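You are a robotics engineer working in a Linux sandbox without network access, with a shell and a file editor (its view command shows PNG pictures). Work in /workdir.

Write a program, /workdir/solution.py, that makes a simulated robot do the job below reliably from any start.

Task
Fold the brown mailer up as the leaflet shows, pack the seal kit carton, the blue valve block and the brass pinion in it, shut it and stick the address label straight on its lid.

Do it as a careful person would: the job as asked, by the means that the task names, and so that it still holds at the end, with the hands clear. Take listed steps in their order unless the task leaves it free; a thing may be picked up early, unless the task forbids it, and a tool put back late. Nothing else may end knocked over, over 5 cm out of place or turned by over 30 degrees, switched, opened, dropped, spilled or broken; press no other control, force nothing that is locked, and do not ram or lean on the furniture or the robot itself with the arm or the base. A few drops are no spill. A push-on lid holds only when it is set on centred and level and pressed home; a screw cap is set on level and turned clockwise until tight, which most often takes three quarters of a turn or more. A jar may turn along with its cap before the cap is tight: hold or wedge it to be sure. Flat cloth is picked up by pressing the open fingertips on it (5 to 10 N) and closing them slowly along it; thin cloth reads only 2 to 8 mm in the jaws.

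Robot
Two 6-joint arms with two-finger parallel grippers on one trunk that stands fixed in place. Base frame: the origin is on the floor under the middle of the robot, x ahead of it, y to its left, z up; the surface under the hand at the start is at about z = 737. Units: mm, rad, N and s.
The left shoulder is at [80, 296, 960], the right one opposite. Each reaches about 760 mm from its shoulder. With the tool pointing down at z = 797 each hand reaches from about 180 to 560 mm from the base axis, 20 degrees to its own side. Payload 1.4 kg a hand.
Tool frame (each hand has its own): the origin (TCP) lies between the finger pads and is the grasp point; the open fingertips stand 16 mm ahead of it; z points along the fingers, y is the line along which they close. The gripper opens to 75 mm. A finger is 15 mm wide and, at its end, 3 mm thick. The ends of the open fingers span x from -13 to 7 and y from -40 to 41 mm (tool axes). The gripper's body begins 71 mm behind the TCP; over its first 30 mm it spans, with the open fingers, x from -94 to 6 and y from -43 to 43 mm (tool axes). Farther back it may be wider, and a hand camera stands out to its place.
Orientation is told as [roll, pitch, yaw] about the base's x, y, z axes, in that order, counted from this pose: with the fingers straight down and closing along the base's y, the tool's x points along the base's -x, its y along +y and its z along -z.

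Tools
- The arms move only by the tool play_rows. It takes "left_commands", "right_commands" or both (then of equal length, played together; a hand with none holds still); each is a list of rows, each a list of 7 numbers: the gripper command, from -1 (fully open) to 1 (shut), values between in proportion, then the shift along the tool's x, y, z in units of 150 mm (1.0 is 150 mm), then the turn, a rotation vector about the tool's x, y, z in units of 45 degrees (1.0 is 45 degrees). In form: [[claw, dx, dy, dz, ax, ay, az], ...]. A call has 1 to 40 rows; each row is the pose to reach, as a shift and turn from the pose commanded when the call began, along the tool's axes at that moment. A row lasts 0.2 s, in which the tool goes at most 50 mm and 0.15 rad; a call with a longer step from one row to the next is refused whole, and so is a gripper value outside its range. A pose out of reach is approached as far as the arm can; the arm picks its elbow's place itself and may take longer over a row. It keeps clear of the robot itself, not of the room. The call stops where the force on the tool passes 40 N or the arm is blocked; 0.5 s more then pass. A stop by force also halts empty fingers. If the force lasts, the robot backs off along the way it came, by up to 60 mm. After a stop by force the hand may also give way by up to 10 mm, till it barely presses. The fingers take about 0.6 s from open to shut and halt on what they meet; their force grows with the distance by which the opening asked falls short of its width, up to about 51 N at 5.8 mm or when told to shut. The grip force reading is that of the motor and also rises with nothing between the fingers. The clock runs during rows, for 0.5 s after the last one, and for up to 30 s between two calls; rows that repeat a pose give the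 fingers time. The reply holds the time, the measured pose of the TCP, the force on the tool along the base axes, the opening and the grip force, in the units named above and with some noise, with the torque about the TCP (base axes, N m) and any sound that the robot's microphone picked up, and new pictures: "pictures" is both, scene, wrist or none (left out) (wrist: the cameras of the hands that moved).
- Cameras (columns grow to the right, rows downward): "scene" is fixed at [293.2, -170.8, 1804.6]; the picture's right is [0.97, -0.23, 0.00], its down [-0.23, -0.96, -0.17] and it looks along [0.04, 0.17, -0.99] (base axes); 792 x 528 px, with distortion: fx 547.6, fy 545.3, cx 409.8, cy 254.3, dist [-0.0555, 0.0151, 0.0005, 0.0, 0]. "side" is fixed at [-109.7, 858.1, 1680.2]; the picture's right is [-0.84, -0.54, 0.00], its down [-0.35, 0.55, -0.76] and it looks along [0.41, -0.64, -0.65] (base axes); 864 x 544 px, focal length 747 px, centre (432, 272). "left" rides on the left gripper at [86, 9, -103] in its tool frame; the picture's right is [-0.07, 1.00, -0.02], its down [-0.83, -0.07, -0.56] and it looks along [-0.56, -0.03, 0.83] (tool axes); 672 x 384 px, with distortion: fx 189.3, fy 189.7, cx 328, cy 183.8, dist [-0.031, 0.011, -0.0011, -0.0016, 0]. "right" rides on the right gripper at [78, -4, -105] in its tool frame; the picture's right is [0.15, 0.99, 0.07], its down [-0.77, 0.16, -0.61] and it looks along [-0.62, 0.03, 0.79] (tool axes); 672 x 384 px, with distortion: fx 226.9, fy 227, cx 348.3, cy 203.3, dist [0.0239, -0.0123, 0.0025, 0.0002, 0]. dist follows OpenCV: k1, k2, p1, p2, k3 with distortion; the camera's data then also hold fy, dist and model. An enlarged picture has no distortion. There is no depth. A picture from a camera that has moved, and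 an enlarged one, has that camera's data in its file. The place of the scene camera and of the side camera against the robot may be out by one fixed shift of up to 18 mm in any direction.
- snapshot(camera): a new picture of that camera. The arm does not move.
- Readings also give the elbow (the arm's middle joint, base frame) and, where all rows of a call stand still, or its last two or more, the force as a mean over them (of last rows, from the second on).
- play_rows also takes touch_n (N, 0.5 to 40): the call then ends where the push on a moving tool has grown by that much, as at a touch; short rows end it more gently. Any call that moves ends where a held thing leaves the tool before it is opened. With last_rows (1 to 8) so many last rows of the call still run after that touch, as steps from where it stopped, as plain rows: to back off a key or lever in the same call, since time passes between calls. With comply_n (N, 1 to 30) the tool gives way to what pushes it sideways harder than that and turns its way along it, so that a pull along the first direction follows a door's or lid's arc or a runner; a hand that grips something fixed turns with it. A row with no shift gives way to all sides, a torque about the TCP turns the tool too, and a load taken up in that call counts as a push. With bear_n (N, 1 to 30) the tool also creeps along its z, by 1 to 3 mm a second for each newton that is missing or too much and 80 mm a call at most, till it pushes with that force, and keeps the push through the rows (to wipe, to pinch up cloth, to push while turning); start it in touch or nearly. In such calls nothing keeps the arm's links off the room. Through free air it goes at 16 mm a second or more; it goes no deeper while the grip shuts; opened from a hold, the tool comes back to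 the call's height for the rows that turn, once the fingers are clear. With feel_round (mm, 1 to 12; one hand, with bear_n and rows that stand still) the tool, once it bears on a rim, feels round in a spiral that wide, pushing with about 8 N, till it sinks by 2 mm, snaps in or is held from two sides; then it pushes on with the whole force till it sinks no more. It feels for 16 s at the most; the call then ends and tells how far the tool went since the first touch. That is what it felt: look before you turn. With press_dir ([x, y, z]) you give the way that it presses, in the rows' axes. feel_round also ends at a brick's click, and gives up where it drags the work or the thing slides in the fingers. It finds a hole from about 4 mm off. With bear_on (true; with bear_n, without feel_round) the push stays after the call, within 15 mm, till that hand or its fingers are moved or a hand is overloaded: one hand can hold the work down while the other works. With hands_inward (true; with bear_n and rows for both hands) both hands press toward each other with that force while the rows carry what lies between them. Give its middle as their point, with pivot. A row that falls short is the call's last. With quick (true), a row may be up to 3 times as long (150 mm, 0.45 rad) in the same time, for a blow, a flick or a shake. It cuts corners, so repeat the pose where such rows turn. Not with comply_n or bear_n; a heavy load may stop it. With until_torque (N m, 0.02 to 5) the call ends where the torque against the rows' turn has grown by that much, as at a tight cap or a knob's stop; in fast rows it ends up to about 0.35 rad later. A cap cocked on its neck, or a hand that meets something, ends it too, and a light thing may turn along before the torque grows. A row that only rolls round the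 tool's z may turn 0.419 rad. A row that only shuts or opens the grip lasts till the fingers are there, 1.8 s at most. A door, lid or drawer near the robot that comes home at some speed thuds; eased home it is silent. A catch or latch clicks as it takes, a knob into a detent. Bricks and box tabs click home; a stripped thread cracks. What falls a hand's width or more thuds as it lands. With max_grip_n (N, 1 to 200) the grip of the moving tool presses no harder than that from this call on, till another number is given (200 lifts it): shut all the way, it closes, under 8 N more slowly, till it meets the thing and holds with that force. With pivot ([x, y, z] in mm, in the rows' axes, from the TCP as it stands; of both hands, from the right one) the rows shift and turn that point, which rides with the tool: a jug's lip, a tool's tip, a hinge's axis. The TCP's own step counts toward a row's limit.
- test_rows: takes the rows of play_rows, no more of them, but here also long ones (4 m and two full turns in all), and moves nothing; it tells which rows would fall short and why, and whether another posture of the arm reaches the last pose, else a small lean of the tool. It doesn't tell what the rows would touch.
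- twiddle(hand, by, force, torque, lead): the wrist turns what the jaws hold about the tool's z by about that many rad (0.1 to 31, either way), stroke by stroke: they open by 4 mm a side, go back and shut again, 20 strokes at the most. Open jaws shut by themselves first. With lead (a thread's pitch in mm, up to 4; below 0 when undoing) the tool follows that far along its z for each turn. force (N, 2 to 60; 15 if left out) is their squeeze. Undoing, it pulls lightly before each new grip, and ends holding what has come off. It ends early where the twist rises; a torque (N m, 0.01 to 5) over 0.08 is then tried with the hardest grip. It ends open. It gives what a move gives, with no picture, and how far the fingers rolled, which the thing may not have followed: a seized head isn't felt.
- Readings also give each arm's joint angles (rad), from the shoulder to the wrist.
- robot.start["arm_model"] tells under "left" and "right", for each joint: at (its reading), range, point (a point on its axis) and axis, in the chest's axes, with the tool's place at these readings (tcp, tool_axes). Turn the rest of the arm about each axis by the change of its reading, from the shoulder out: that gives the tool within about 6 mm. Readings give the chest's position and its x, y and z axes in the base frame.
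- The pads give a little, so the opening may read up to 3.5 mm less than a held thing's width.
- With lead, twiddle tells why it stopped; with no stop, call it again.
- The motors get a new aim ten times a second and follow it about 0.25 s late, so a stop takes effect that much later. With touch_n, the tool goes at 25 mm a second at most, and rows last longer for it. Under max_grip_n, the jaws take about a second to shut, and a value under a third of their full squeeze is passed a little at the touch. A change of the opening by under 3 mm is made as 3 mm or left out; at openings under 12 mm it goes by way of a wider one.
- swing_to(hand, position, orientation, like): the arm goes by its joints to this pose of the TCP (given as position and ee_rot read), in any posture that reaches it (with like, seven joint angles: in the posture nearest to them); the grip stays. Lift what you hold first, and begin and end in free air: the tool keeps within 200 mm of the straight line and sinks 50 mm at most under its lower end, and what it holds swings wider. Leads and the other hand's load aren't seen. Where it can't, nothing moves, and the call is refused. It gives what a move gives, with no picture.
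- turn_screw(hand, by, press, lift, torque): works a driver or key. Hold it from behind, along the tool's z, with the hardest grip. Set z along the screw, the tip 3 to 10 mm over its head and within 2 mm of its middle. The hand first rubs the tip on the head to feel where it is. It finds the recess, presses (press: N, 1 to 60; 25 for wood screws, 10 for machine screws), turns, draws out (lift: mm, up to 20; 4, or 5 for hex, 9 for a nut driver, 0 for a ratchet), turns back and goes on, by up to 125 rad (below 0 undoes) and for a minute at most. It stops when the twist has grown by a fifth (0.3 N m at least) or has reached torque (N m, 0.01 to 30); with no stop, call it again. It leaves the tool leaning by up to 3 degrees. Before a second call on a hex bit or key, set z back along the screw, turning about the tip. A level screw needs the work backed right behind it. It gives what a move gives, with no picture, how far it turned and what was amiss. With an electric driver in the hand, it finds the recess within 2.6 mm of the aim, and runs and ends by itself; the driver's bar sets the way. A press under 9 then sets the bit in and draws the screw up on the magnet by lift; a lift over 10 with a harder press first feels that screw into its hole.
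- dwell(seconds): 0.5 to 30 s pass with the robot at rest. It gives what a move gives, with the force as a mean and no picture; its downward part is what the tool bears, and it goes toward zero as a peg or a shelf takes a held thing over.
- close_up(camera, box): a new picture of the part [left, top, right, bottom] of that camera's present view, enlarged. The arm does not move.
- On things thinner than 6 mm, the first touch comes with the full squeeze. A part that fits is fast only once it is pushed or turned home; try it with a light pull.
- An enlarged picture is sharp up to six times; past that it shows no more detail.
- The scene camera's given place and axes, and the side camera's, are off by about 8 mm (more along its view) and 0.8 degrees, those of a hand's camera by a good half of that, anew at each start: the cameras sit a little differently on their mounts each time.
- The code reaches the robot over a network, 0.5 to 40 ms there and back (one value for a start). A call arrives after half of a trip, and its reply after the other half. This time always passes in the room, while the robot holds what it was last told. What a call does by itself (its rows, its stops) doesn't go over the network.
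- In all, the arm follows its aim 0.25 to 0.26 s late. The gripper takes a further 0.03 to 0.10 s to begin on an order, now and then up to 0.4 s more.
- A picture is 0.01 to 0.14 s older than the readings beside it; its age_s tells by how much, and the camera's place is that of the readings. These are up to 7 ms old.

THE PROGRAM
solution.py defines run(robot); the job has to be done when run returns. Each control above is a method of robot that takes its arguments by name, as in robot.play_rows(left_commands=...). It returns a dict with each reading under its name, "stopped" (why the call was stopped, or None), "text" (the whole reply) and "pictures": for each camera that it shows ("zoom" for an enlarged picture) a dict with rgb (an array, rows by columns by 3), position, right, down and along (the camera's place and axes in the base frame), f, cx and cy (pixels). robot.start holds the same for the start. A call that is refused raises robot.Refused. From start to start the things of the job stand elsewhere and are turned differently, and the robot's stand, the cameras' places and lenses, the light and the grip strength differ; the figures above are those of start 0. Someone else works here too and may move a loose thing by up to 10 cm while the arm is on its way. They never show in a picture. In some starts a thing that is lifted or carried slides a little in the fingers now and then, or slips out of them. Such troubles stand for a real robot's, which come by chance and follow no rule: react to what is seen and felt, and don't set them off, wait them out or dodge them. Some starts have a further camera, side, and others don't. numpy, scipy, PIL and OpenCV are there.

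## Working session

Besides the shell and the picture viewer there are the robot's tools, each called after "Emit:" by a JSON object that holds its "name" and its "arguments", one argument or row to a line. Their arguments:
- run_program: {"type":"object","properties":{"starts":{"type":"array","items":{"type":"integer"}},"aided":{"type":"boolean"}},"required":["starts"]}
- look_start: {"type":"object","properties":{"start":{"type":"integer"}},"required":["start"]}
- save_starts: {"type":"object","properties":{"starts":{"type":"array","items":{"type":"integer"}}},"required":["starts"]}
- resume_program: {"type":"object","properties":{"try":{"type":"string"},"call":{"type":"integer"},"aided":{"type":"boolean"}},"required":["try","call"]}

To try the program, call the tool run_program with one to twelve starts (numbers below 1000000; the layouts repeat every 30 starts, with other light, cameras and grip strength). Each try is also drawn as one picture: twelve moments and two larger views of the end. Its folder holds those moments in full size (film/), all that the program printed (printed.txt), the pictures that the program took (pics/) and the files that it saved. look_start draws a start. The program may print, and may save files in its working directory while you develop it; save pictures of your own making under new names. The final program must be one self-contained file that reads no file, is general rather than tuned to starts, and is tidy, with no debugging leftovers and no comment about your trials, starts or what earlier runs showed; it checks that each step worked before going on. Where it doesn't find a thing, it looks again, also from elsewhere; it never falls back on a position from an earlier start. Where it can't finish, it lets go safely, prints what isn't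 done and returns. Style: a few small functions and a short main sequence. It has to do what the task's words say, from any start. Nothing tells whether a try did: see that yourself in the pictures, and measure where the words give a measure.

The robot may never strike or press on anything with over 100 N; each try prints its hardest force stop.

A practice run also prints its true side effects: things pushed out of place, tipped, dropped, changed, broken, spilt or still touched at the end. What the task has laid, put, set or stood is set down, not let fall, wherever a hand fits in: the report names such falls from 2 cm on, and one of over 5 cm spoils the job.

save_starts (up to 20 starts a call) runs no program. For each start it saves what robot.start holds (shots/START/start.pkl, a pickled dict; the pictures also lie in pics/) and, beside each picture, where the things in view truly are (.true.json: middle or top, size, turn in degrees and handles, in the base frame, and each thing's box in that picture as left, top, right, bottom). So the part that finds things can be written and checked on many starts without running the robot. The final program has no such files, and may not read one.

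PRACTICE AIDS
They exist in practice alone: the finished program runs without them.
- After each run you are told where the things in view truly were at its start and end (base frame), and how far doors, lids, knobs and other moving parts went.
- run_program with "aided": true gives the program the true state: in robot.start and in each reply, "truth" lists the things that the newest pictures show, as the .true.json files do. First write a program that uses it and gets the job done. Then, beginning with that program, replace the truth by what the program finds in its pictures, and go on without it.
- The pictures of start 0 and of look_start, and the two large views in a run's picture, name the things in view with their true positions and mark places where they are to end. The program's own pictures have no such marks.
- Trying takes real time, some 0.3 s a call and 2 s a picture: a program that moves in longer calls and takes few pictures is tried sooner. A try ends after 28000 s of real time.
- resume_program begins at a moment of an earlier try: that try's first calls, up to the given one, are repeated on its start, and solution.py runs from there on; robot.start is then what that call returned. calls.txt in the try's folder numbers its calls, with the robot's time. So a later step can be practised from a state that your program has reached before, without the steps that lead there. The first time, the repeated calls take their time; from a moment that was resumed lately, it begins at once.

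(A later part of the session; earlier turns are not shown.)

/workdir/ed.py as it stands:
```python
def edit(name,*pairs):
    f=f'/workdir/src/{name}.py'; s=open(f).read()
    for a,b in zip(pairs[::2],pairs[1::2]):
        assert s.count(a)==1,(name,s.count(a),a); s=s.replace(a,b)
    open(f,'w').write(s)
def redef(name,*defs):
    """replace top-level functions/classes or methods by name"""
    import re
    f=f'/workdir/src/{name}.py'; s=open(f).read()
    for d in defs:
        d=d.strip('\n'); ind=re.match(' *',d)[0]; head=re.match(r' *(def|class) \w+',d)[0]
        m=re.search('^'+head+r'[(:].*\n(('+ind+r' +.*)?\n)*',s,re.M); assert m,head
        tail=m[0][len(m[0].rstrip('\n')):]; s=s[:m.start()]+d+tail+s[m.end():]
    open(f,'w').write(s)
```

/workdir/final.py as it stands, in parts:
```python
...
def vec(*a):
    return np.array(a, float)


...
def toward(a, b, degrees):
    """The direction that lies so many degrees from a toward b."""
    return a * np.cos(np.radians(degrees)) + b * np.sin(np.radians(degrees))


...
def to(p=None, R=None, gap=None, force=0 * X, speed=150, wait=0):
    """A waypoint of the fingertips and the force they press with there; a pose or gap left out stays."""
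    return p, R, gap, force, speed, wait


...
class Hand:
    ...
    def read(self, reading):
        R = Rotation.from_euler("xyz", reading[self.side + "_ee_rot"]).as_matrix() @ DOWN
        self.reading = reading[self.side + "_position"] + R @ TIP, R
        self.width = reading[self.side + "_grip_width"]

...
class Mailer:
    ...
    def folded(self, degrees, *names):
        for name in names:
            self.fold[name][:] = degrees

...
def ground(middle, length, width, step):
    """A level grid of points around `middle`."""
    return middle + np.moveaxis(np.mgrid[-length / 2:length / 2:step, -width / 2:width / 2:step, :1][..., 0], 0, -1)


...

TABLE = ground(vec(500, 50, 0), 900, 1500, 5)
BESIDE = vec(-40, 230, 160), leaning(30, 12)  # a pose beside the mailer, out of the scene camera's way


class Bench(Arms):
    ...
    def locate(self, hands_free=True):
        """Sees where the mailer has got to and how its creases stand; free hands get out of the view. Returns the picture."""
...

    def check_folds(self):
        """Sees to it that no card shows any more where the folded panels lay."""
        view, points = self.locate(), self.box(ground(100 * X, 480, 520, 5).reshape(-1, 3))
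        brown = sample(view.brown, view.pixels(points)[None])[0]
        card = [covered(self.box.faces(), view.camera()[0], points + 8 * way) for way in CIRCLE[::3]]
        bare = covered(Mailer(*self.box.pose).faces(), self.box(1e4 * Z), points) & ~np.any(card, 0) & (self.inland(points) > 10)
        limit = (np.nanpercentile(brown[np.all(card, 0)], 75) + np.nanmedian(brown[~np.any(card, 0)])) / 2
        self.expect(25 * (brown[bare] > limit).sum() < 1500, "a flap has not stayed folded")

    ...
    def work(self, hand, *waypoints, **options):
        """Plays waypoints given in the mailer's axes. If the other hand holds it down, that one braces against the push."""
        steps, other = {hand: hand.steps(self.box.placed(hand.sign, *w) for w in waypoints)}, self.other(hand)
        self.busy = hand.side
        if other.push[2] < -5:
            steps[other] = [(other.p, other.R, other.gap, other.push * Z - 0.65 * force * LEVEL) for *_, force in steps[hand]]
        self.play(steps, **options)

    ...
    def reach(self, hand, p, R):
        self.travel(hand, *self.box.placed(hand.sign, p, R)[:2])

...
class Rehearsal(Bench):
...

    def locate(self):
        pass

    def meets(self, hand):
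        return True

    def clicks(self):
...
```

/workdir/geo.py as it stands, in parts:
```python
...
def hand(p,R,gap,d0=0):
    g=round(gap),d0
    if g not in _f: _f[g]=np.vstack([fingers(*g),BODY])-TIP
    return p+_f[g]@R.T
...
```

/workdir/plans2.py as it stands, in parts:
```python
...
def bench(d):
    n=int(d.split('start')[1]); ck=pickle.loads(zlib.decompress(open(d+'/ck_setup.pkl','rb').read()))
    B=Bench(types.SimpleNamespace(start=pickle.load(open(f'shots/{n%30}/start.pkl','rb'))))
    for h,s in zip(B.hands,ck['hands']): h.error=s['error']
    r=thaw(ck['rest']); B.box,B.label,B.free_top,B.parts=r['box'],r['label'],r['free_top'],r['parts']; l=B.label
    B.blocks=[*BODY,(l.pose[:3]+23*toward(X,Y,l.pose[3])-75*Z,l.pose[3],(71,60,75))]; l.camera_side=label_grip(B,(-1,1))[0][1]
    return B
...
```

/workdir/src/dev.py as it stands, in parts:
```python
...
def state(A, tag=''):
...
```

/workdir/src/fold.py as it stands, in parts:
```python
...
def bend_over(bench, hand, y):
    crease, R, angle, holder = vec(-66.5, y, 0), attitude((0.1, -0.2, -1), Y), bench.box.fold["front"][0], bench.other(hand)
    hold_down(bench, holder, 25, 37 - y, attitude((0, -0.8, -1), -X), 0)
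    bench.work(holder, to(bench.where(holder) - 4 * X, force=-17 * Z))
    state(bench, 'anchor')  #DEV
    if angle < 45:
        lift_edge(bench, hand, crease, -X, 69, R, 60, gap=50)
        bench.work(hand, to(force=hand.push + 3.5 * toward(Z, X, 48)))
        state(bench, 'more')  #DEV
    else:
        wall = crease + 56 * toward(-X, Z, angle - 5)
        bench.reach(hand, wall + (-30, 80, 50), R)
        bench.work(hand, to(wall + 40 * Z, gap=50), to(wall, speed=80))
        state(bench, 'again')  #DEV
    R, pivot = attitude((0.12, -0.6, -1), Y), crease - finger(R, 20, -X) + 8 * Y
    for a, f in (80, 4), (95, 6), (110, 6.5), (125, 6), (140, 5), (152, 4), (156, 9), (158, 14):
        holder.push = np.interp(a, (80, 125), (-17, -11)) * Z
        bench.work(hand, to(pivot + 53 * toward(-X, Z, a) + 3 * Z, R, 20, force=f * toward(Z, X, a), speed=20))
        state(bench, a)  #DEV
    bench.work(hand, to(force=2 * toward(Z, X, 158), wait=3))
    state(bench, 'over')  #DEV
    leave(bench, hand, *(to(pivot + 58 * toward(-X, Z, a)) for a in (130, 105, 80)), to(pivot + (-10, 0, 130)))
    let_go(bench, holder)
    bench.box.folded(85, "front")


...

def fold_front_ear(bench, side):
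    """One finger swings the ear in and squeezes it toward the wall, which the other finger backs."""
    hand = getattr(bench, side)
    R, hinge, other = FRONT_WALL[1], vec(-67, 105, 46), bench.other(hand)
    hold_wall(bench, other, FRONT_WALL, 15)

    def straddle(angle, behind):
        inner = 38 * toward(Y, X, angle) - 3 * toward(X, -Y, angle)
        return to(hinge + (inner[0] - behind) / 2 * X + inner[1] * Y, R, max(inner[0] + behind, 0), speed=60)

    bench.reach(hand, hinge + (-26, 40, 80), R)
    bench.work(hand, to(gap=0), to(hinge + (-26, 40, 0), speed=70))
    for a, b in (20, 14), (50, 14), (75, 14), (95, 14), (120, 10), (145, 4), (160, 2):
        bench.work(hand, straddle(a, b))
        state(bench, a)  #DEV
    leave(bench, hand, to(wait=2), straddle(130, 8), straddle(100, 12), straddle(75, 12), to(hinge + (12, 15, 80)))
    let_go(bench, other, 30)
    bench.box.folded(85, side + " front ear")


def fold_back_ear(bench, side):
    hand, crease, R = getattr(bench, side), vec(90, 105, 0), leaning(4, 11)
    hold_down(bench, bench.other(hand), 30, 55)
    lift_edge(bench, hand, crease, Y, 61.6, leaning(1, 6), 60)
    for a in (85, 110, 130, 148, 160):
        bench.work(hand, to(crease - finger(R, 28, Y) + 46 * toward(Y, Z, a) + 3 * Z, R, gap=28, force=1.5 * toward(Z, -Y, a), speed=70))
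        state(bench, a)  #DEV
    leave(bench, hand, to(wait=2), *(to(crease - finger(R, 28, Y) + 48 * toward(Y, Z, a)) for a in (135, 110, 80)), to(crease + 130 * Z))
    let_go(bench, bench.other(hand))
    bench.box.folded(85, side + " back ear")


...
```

View /workdir/pics/m.png

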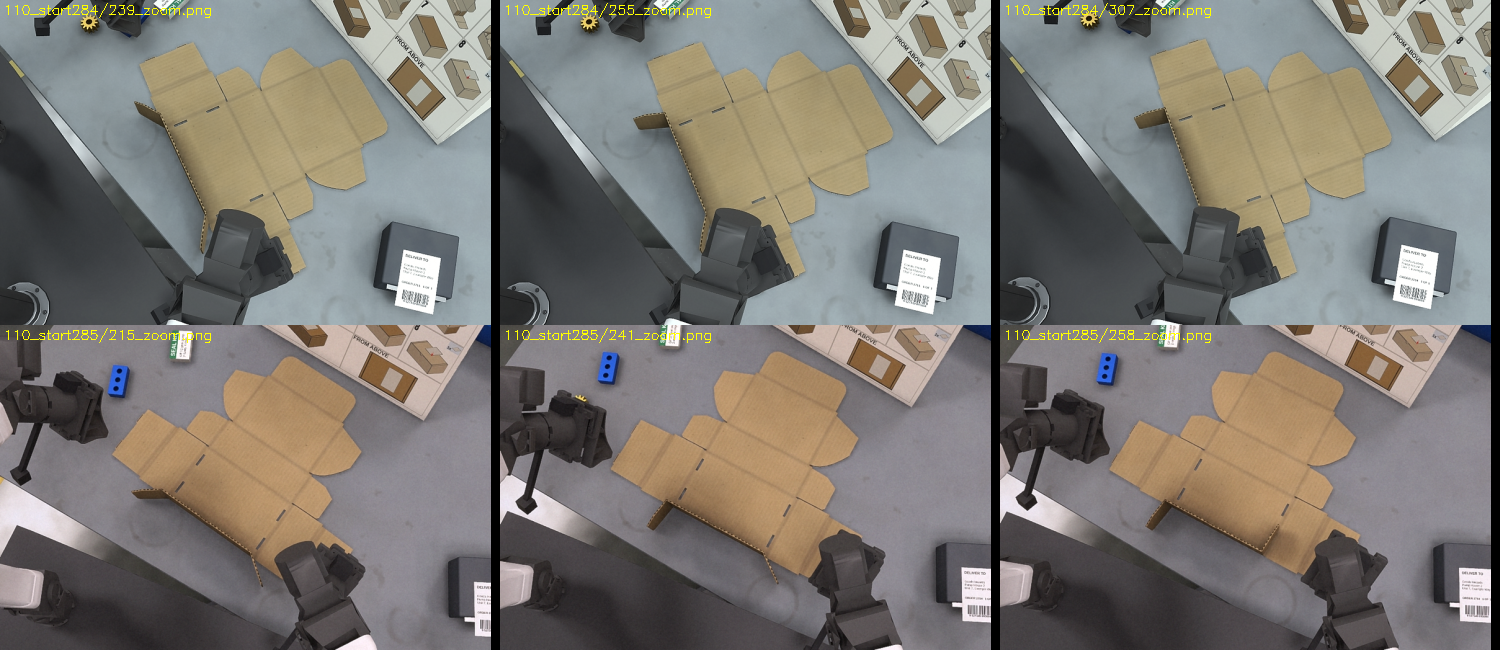

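```bash
cd /workdir; python3 - <<'E'
exec(open('/workdir/ed.py').read())
edit('fold','''        bench.work(hand, to(force=hand.push + 3.5 * toward(Z, X, 48)))
        state(bench, 'more')  #DEV
''','',
'''    """One finger swings the ear in and squeezes it toward the wall, which the other finger backs."""
''','''    """The fingers come along the outside of the wall, as the ear may stand bent back.
    Then one swings it in and squeezes it toward the wall, which the other one backs."""
''',
'''    bench.reach(hand, hinge + (-26, 40, 80), R)
    bench.work(hand, to(gap=0), to(hinge + (-26, 40, 0), speed=70))
''','''    bench.reach(hand, hinge + (-26, 40, 80), R)
    bench.work(hand, to(hinge + (-26, -20, 55), gap=0, wait=0.4), to(hinge + (-26, -20, 0), speed=70), to(hinge + (-26, 40, 0), speed=70))
    state(bench, 'swept')  #DEV
''',
'''    bench.box.folded(85, side + " front ear")
''','''    bench.box.folded(85, side + " front ear")
    bench.check_folds(ground(vec(-105, 105 * hand.sign, 0), 70, 120, 5), 150)
''')
edit('bench','''    def check_folds(self):
        """Sees to it that no card shows any more where the folded panels lay."""
        view, points = self.locate(), self.box(ground(100 * X, 480, 520, 5).reshape(-1, 3))
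''','''    def check_folds(self, field=AROUND, most=1500):
        """Sees to it that at most so many square mm of card still show where the folded panels lay."""
        view, points = self.locate(), self.box(field.reshape(-1, 3))
''','.sum() < 1500, "a flap','.sum() <= most, "a flap',
'TABLE = ground(vec(500, 50, 0), 900, 1500, 5)\n','TABLE = ground(vec(500, 50, 0), 900, 1500, 5)\nAROUND = ground(100 * X, 480, 520, 5)  # the table under the whole blank, in its axes\n',
'''    def locate(self):
        pass
''','''    def locate(self):
        pass

    def check_folds(self, field, most):
        pass
''')
import re
s=open('/workdir/src/fold.py').read()
f=s[s.index('def fold_front_ear'):s.index('def fold_back_ear')]
bad=f.replace('def fold_front_ear','def bad_ear').replace('to(hinge + (-26, -20, 55), gap=0, wait=0.4), to(hinge + (-26, -20, 0), speed=70), to(hinge + (-26, 40, 0), speed=70)','to(hinge + (5, 40, 55), gap=0, wait=0.4), to(hinge + (5, 40, 0), speed=70), to(hinge + (-26, 40, 0), speed=70)')
open('/workdir/exp/badear.py','w').write('\n'+bad+'''
_good = fold_front_ear; ONCE = [1]
def fold_front_ear(bench, side):
    (bad_ear if ONCE and ONCE.pop() else _good)(bench, side)
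''')
E
./mk exp/badear.py from=107_start255:earL stop=rollR
```

```text
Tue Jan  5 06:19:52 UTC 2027
resume 107_start255 call 184
```

```bash
cd /workdir && ls && wc -l src/*.py && cat exp/badear.py
```

```text
__pycache__
ba.py
bends.py
cal0.py
cal1.py
cams.py
dry.py
ed.py
errs.pkl
exp
feas.py
feas2.py
final.py
fit0.py
geo.py
kin0.py
labels.pkl
labs.py
last
lay.py
lg
lim.py
mapdiff.py
mapnew.pkl
mapold.pkl
maps.py
mapset.pkl
mapset.py
mk
mkfinal
mont.py
off.py
old
pics
plans.py
plans.txt
plans2.py
rolls.py
runs
scan
shifts.pkl
shots
sm
solution.py
src
start0
t.py
t1.py
t10.py
t11.py
t12.py
t2.py
t3.py
t4.py
t5.py
t6.py
t7.py
t8.py
t9.py
tab.py
tops.pkl
var.py
vset.py
why.py
  196 src/bench.py
  134 src/dev.py
  214 src/find.py
  267 src/fold.py
  124 src/kin.py
  106 src/label.py
   69 src/main.py
  143 src/model.py
  162 src/motion.py
  170 src/pack.py
  111 src/shut.py
  170 src/vision.py
 1866 total

def bad_ear(bench, side):
    """The fingers come along the outside of the wall, as the ear may stand bent back.
    Then one swings it in and squeezes it toward the wall, which the other one backs."""
    hand = getattr(bench, side)
    R, hinge, other = FRONT_WALL[1], vec(-67, 105, 46), bench.other(hand)
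    hold_wall(bench, other, FRONT_WALL, 15)

    def straddle(angle, behind):
        inner = 38 * toward(Y, X, angle) - 3 * toward(X, -Y, angle)
        return to(hinge + (inner[0] - behind) / 2 * X + inner[1] * Y, R, max(inner[0] + behind, 0), speed=60)

    bench.reach(hand, hinge + (-26, 40, 80), R)
    bench.work(hand, to(hinge + (5, 40, 55), gap=0, wait=0.4), to(hinge + (5, 40, 0), speed=70), to(hinge + (-26, 40, 0), speed=70))
    state(bench, 'swept')  #DEV
    for a, b in (20, 14), (50, 14), (75, 14), (95, 14), (120, 10), (145, 4), (160, 2):
        bench.work(hand, straddle(a, b))
        state(bench, a)  #DEV
    leave(bench, hand, to(wait=2), straddle(130, 8), straddle(100, 12), straddle(75, 12), to(hinge + (12, 15, 80)))
    let_go(bench, other, 30)
    bench.box.folded(85, side + " front ear")
    bench.check_folds(ground(vec(-105, 105 * hand.sign, 0), 70, 120, 5), 150)



_good = fold_front_ear; ONCE = [1]
def fold_front_ear(bench, side):
    (bad_ear if ONCE and ONCE.pop() else _good)(bench, side)
```

```bash
cd /workdir && cat src/fold.py
```

```text
# ---------------------------------------------------------------- folding

# Where and how a wall is pinched, and how far apart the fingers may then be.
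FRONT_WALL = vec(-67, 60, 46), attitude((0, -0.45, -1), Y), (0.8, 5)
SIDE_WALL = vec(28, 105, 22), leaning(39, 0), (6, 13)


def finger(R, gap, side):
    """From the middle between the fingertips to the one on this side."""
    return R[:, 1] * np.sign(R[:, 1] @ side) * gap / 2


def hold_down(bench, hand, x, y, R=attitude((0, -0.6, -1), Y), gap=60):
    p = vec(x, y, 3)
    bench.reach(hand, p + 95 * Z, R)
    bench.work(hand, to(p + 30 * Z, R, gap), *landing(p, 18))
    state(bench, 'hold')  #DEV


def hold_wall(bench, hand, wall, force=0):
    p, R, widths = wall
    bench.reach(hand, (p - 60 * R[:, 2]) * LEVEL + 128 * Z, R)
    bench.work(hand, to(gap=40), to(p, speed=80), to(gap=0, wait=0.6), to(force=-force * Z))
    state(bench, 'wall')  #DEV
    bench.pinches(hand, *widths, "a wall")


def leave(bench, hand, *waypoints):
    """Takes a hand out of the scene camera's way along these waypoints, or else as best it can."""
    try:
        bench.work(hand, *waypoints, to(*BESIDE))
    except Failed as e:  #DEV
        log('NOTE leave', e); bench.withdraw(hand); bench.park(hand)  #DEV
    except Failed:
        bench.withdraw(hand)
        bench.park(hand)


def let_go(bench, hand, gap=None):
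    p, back = bench.where(hand), -hand.R[:, 2] @ bench.box.R * (1, hand.sign, 1)
    leave(bench, hand, to(p), to(gap=gap, wait=0.4), to(p + 50 * back + 50 * Z))


def lift_edge(bench, hand, crease, out, length, R, angle, gap=70, stiff=True):
    """Presses one finger's pad against the cut edge of a flap that lies flat and carries it up round its crease.
    A stiff flap can be felt on the finger then."""
    pivot = crease - finger(R, gap, out)
    beside = pivot + (length + 8) * out
    bench.reach(hand, beside + 45 * Z, R)
    for down in 3, 5, 2:
        bench.work(hand, to(beside + 45 * Z, R, gap), *landing(beside, 6))
        level = (bench.where(hand) - beside) * Z
        bench.work(hand, to(pivot + length * out + level, force=-7 * out - down * Z, speed=30))
        state(bench, 'edge')  #DEV
        radius = np.clip((bench.where(hand) - pivot) @ out, length - 12, length)
        bench.work(hand, *(to(pivot + radius * toward(out, Z, a), force=-(7 if stiff else 5) * toward(out, Z, a - 20), speed=80)
                           for a in np.arange(angle, 5, -12)[::-1]))
        state(bench, 'lift')  #DEV
        if bench.meets(hand) or not stiff:
            break


def ear_grip(end, wall, ear, slant, along=44, out=38):
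    """The pose for pinching an ear at the front (-1) or back (1) end, with its wall and itself folded that far."""
    up, inward = toward(end * X, Z, wall), toward(Z, -end * X, wall)
    way = toward(Y, inward, ear)
    return vec(66.5 * end, 105, 1.5) + along * up + out * way, attitude(-toward(way, up, slant), -end * up)


def raise_front(bench, side):
    hand = getattr(bench, side)
    hold_down(bench, bench.other(hand), -25, 55)
    lift_edge(bench, hand, vec(-95, 105, 0), Y, 61.6, leaning(0, 6), 48)
    bench.work(hand, to(bench.where(hand)), to((-100, 165, 50)))
    state(bench, 'rel')  #DEV
    R = ear_grip(-1, 0, 38, 4)[1]
    bench.work(hand, to((-110, 179, 46), R, 44), to((-110, 146, 23), speed=60), to(*ear_grip(-1, 0, 36, 4), speed=40), to(gap=0, wait=0.6))
    state(bench, 'pinch')  #DEV
    bench.pinches(hand, 0.8, 5, "the front ear")
    bench.work(hand, *(to(*ear_grip(-1, a, 43, 4)) for a in (10, 20, 30)), to(wait=1))
    state(bench, 'up')  #DEV
    bench.work(hand, to(*ear_grip(-1, 16, 38, 4)), to(gap=24, wait=0.4), to(*ear_grip(-1, 16, 38, 4, out=85)))
    R = attitude((0, -0.3, -1), -X)
    bench.work(hand, to((-110, 155, 60), R, 0), *landing(vec(-112, 156, 3), 4), to(force=-4 * Z, wait=3))
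    state(bench, 'flat')  #DEV
    leave(bench, hand, to((-110, 156, 90)))
    let_go(bench, bench.other(hand))
    bench.box.folded(14, "front")


def bend_over(bench, hand, y):
    crease, R, angle, holder = vec(-66.5, y, 0), attitude((0.1, -0.2, -1), Y), bench.box.fold["front"][0], bench.other(hand)
    hold_down(bench, holder, 25, 37 - y, attitude((0, -0.8, -1), -X), 0)
    bench.work(holder, to(bench.where(holder) - 4 * X, force=-17 * Z))
    state(bench, 'anchor')  #DEV
    if angle < 45:
        lift_edge(bench, hand, crease, -X, 69, R, 60, gap=50)
    else:
        wall = crease + 56 * toward(-X, Z, angle - 5)
        bench.reach(hand, wall + (-30, 80, 50), R)
        bench.work(hand, to(wall + 40 * Z, gap=50), to(wall, speed=80))
        state(bench, 'again')  #DEV
    R, pivot = attitude((0.12, -0.6, -1), Y), crease - finger(R, 20, -X) + 8 * Y
    for a, f in (80, 4), (95, 6), (110, 6.5), (125, 6), (140, 5), (152, 4), (156, 9), (158, 14):
        holder.push = np.interp(a, (80, 125), (-17, -11)) * Z
        bench.work(hand, to(pivot + 53 * toward(-X, Z, a) + 3 * Z, R, 20, force=f * toward(Z, X, a), speed=20))
        state(bench, a)  #DEV
    bench.work(hand, to(force=2 * toward(Z, X, 158), wait=3))
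    state(bench, 'over')  #DEV
    leave(bench, hand, *(to(pivot + 58 * toward(-X, Z, a)) for a in (130, 105, 80)), to(pivot + (-10, 0, 130)))
    let_go(bench, holder)
    bench.box.folded(85, "front")


def bend_front(bench, side, y):
    """Bends the front wall over till it stays upright, or its ears would stand too high for the side walls."""
    for _ in range(3):
        if bench.box.fold["front"] < 82.5:
            bend_over(bench, getattr(bench, side), y)
            bench.locate()


def fold_front_ear(bench, side):
    """The fingers come along the outside of the wall, as the ear may stand bent back.
    Then one swings it in and squeezes it toward the wall, which the other one backs."""
    hand = getattr(bench, side)
    R, hinge, other = FRONT_WALL[1], vec(-67, 105, 46), bench.other(hand)
    hold_wall(bench, other, FRONT_WALL, 15)

    def straddle(angle, behind):
        inner = 38 * toward(Y, X, angle) - 3 * toward(X, -Y, angle)
        return to(hinge + (inner[0] - behind) / 2 * X + inner[1] * Y, R, max(inner[0] + behind, 0), speed=60)

    bench.reach(hand, hinge + (-26, 40, 80), R)
    bench.work(hand, to(hinge + (-26, -20, 55), gap=0, wait=0.4), to(hinge + (-26, -20, 0), speed=70), to(hinge + (-26, 40, 0), speed=70))
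    state(bench, 'swept')  #DEV
    for a, b in (20, 14), (50, 14), (75, 14), (95, 14), (120, 10), (145, 4), (160, 2):
        bench.work(hand, straddle(a, b))
        state(bench, a)  #DEV
    leave(bench, hand, to(wait=2), straddle(130, 8), straddle(100, 12), straddle(75, 12), to(hinge + (12, 15, 80)))
    let_go(bench, other, 30)
    bench.box.folded(85, side + " front ear")
    bench.check_folds(ground(vec(-105, 105 * hand.sign, 0), 70, 120, 5), 150)


def fold_back_ear(bench, side):
    hand, crease, R = getattr(bench, side), vec(90, 105, 0), leaning(4, 11)
    hold_down(bench, bench.other(hand), 30, 55)
    lift_edge(bench, hand, crease, Y, 61.6, leaning(1, 6), 60)
    for a in (85, 110, 130, 148, 160):
        bench.work(hand, to(crease - finger(R, 28, Y) + 46 * toward(Y, Z, a) + 3 * Z, R, gap=28, force=1.5 * toward(Z, -Y, a), speed=70))
        state(bench, a)  #DEV
    leave(bench, hand, to(wait=2), *(to(crease - finger(R, 28, Y) + 48 * toward(Y, Z, a)) for a in (135, 110, 80)), to(crease + 130 * Z))
    let_go(bench, bench.other(hand))
    bench.box.folded(85, side + " back ear")


def raise_back(bench, ahead):
    """The hands swing the back wall up by its ears, one after the other; the right one keeps hold.
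    While both have hold and the lid is off the table, they slide the mailer ahead by so many mm."""
    for hand, first, last, slant in (bench.left, 0, 46, -5), (bench.right, 46, 91, 45):
        p, R = ear_grip(1, first, 88, slant, 38, 38)
        bench.reach(hand, p + 50 * Z, attitude((0.2, 0, -1), -X))
        bench.work(hand, to(p + 45 * Z, R, 36), to(p, speed=80), to(gap=0, wait=0.6), to(force=-6 * Z))
        state(bench, 'pinch')  #DEV
        bench.pinches(hand, 0.8, 5, "the back ear")
        if first:
            bench.box.pose[:3] = bench.box(ahead * X)
            bench.move({each: [to(), to(each.p + ahead * bench.box.R[:, 0], speed=60), to(force=-6 * Z)] for each in bench.hands})
            state(bench, 'ahead')  #DEV
            let_go(bench, bench.left, 30)
        bench.work(hand, *(to(*ear_grip(1, wall, 88, slant, 38, 38), force=-6 * Z) for wall in np.linspace(first, last, 5)))
        state(bench, last)  #DEV
    bench.box.folded(88, "back")


def rock(bench, hand, degrees):
    """Turns a hand that holds the box about the floor's back corner on its side: about x that tips the box, about y its back wall."""
    corner, turn = bench.box(66.5, 110 * hand.sign, 0), spin(bench.box.R @ (degrees * (hand.sign, 1, 1)))
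    bench.go(hand, to(corner + turn @ (hand.p - corner), turn @ hand.R, force=hand.push * Z))
    state(bench, 'tip')  #DEV


def roll_side(bench, hand):
    """The outer finger brings the flap up and over the ears; then it backs the wall while the inner one rolls it in."""
    def astride(inner, outer):
        (y, z), (wide, rise) = np.add(inner, outer) / 2, np.subtract(outer, inner)
        return to((25, y, z), leaning(36, np.degrees(np.arctan2(-rise, wide))), np.hypot(wide, rise), -2.5 * Z, 60)

    foot, ridge, R = vec(0, 108.3, 0), vec(10, 104, 74), leaning(32, 17)
    rock(bench, bench.other(hand), -6 * X)
    lift_edge(bench, hand, foot, Y, 150, leaning(3, 18), 32, 50, stiff=False)
    rock(bench, bench.other(hand), 6 * X)
    bench.work(hand, *(to(foot + r * toward(Y, Z, a) - finger(R, 50, Y), R) for r, a in ((130, 38), (127, 52), (124, 70), (124, 86))),
               *(to(ridge + 46 * toward(Y, Z, a) - finger(R, gap, Y), R, gap, 2.5 * toward(Z, -Y, a), 60)
                 for a, gap in ((110, 50), (135, 50), (160, 50), (175, 50), (175, 0))))
    state(bench, 'level')  #DEV
    tips = [((75, 103), (76, 103)), ((78, 105), (152, 96)), ((75, 102), (138, 62)), ((58, 94), (106, 62)),
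            ((52, 74), (106, 58)), ((56, 52), (108, 48)), ((68, 36), (110, 36)), ((83, 22), (111, 22))]
    for first in 0, -1, -2, -2:
        for pair in tips[first:]:
            bench.work(hand, astride(*pair))
            state(bench, 'in')  #DEV
        bench.work(hand, to((28, 105, max(32, bench.where(hand)[2] + 7)), leaning(39, 0), 0, wait=0.6))
        state(bench, 'sq')  #DEV
        if bench.holds(hand, -1, 13):
            break


def press_tabs(bench, hand):
    """Leans the palm on the ridge of the rolled wall, which the fingers keep shut, till both tabs click.
    If they don't, the back wall is eased to and fro, as it may be in the way."""
    p, hand.contact = vec(28, 105, 20), vec(8, 0, -82)
    for force, ease in (22, 0), (28, 4), (28, 4), (28, -10), (32, 2):
        if bench.holds(hand, 6, 13):
            with suppress(Failed):
                bench.work(hand, to(gap=14), to(p, leaning(39, 0), 0, wait=0.6), *(to(force=-f * Z) for f in (2, 4, 7, 11, 16)),
                           to(force=-force * Z, wait=0.6), to(force=-12 * Z), max_grip_n=5)
            state(bench, force)  #DEV
            bench.work(hand, to(p), max_grip_n=200)
        if bench.clicks() > 1:
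            break
        bench.work(hand, to(p + 12 * Z, wait=0.6))
        rock(bench, bench.other(hand), ease * Y)
    hand.contact = 0 * X


def finish_side(bench, hand):
    bench.heard = ""
    for _ in range(4):
        roll_side(bench, hand)
        if bench.holds(hand, 6, 13):
            press_tabs(bench, hand)
        if bench.clicks():
            break
        let_go(bench, hand, 30)
    bench.expect(bench.clicks(), "the tabs have not clicked home")
    for each in bench.other(hand), hand:
        let_go(bench, each, 30)
    bench.box.folded(90, *(f"{hand.side} {panel}" for panel in ("outer", "top", "inner", "front ear", "back ear")))
    bench.box.folded(88, "front")
    bench.box.folded(0.1, "lid")


def first_side(bench, ahead):
    raise_back(bench, ahead)
    finish_side(bench, bench.left)


def second_side(bench):
    hold_wall(bench, bench.left, SIDE_WALL, 10)
    finish_side(bench, bench.right)


def shift(bench, route):
    """Slides the mailer along by a wall that stands."""
    wall, hands = (SIDE_WALL, [bench.left]) if bench.box.fold["left outer"] else (FRONT_WALL, bench.hands)
    paths = {hand: [Mailer(*pose).placed(hand.sign, *to(*wall[:2], 0, speed=80)) for pose in (bench.box.pose, *route)] for hand in hands}
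    hand = max(hands, key=lambda hand: hand.room_along(paths[hand], bench.blocks))
    hold_wall(bench, hand, wall)
    bench.box.pose[:] = route[-1]
    bench.go(hand, *paths[hand])
    bench.settle(hand)
    state(bench, 'shift')  #DEV
    let_go(bench, hand, 30)
```

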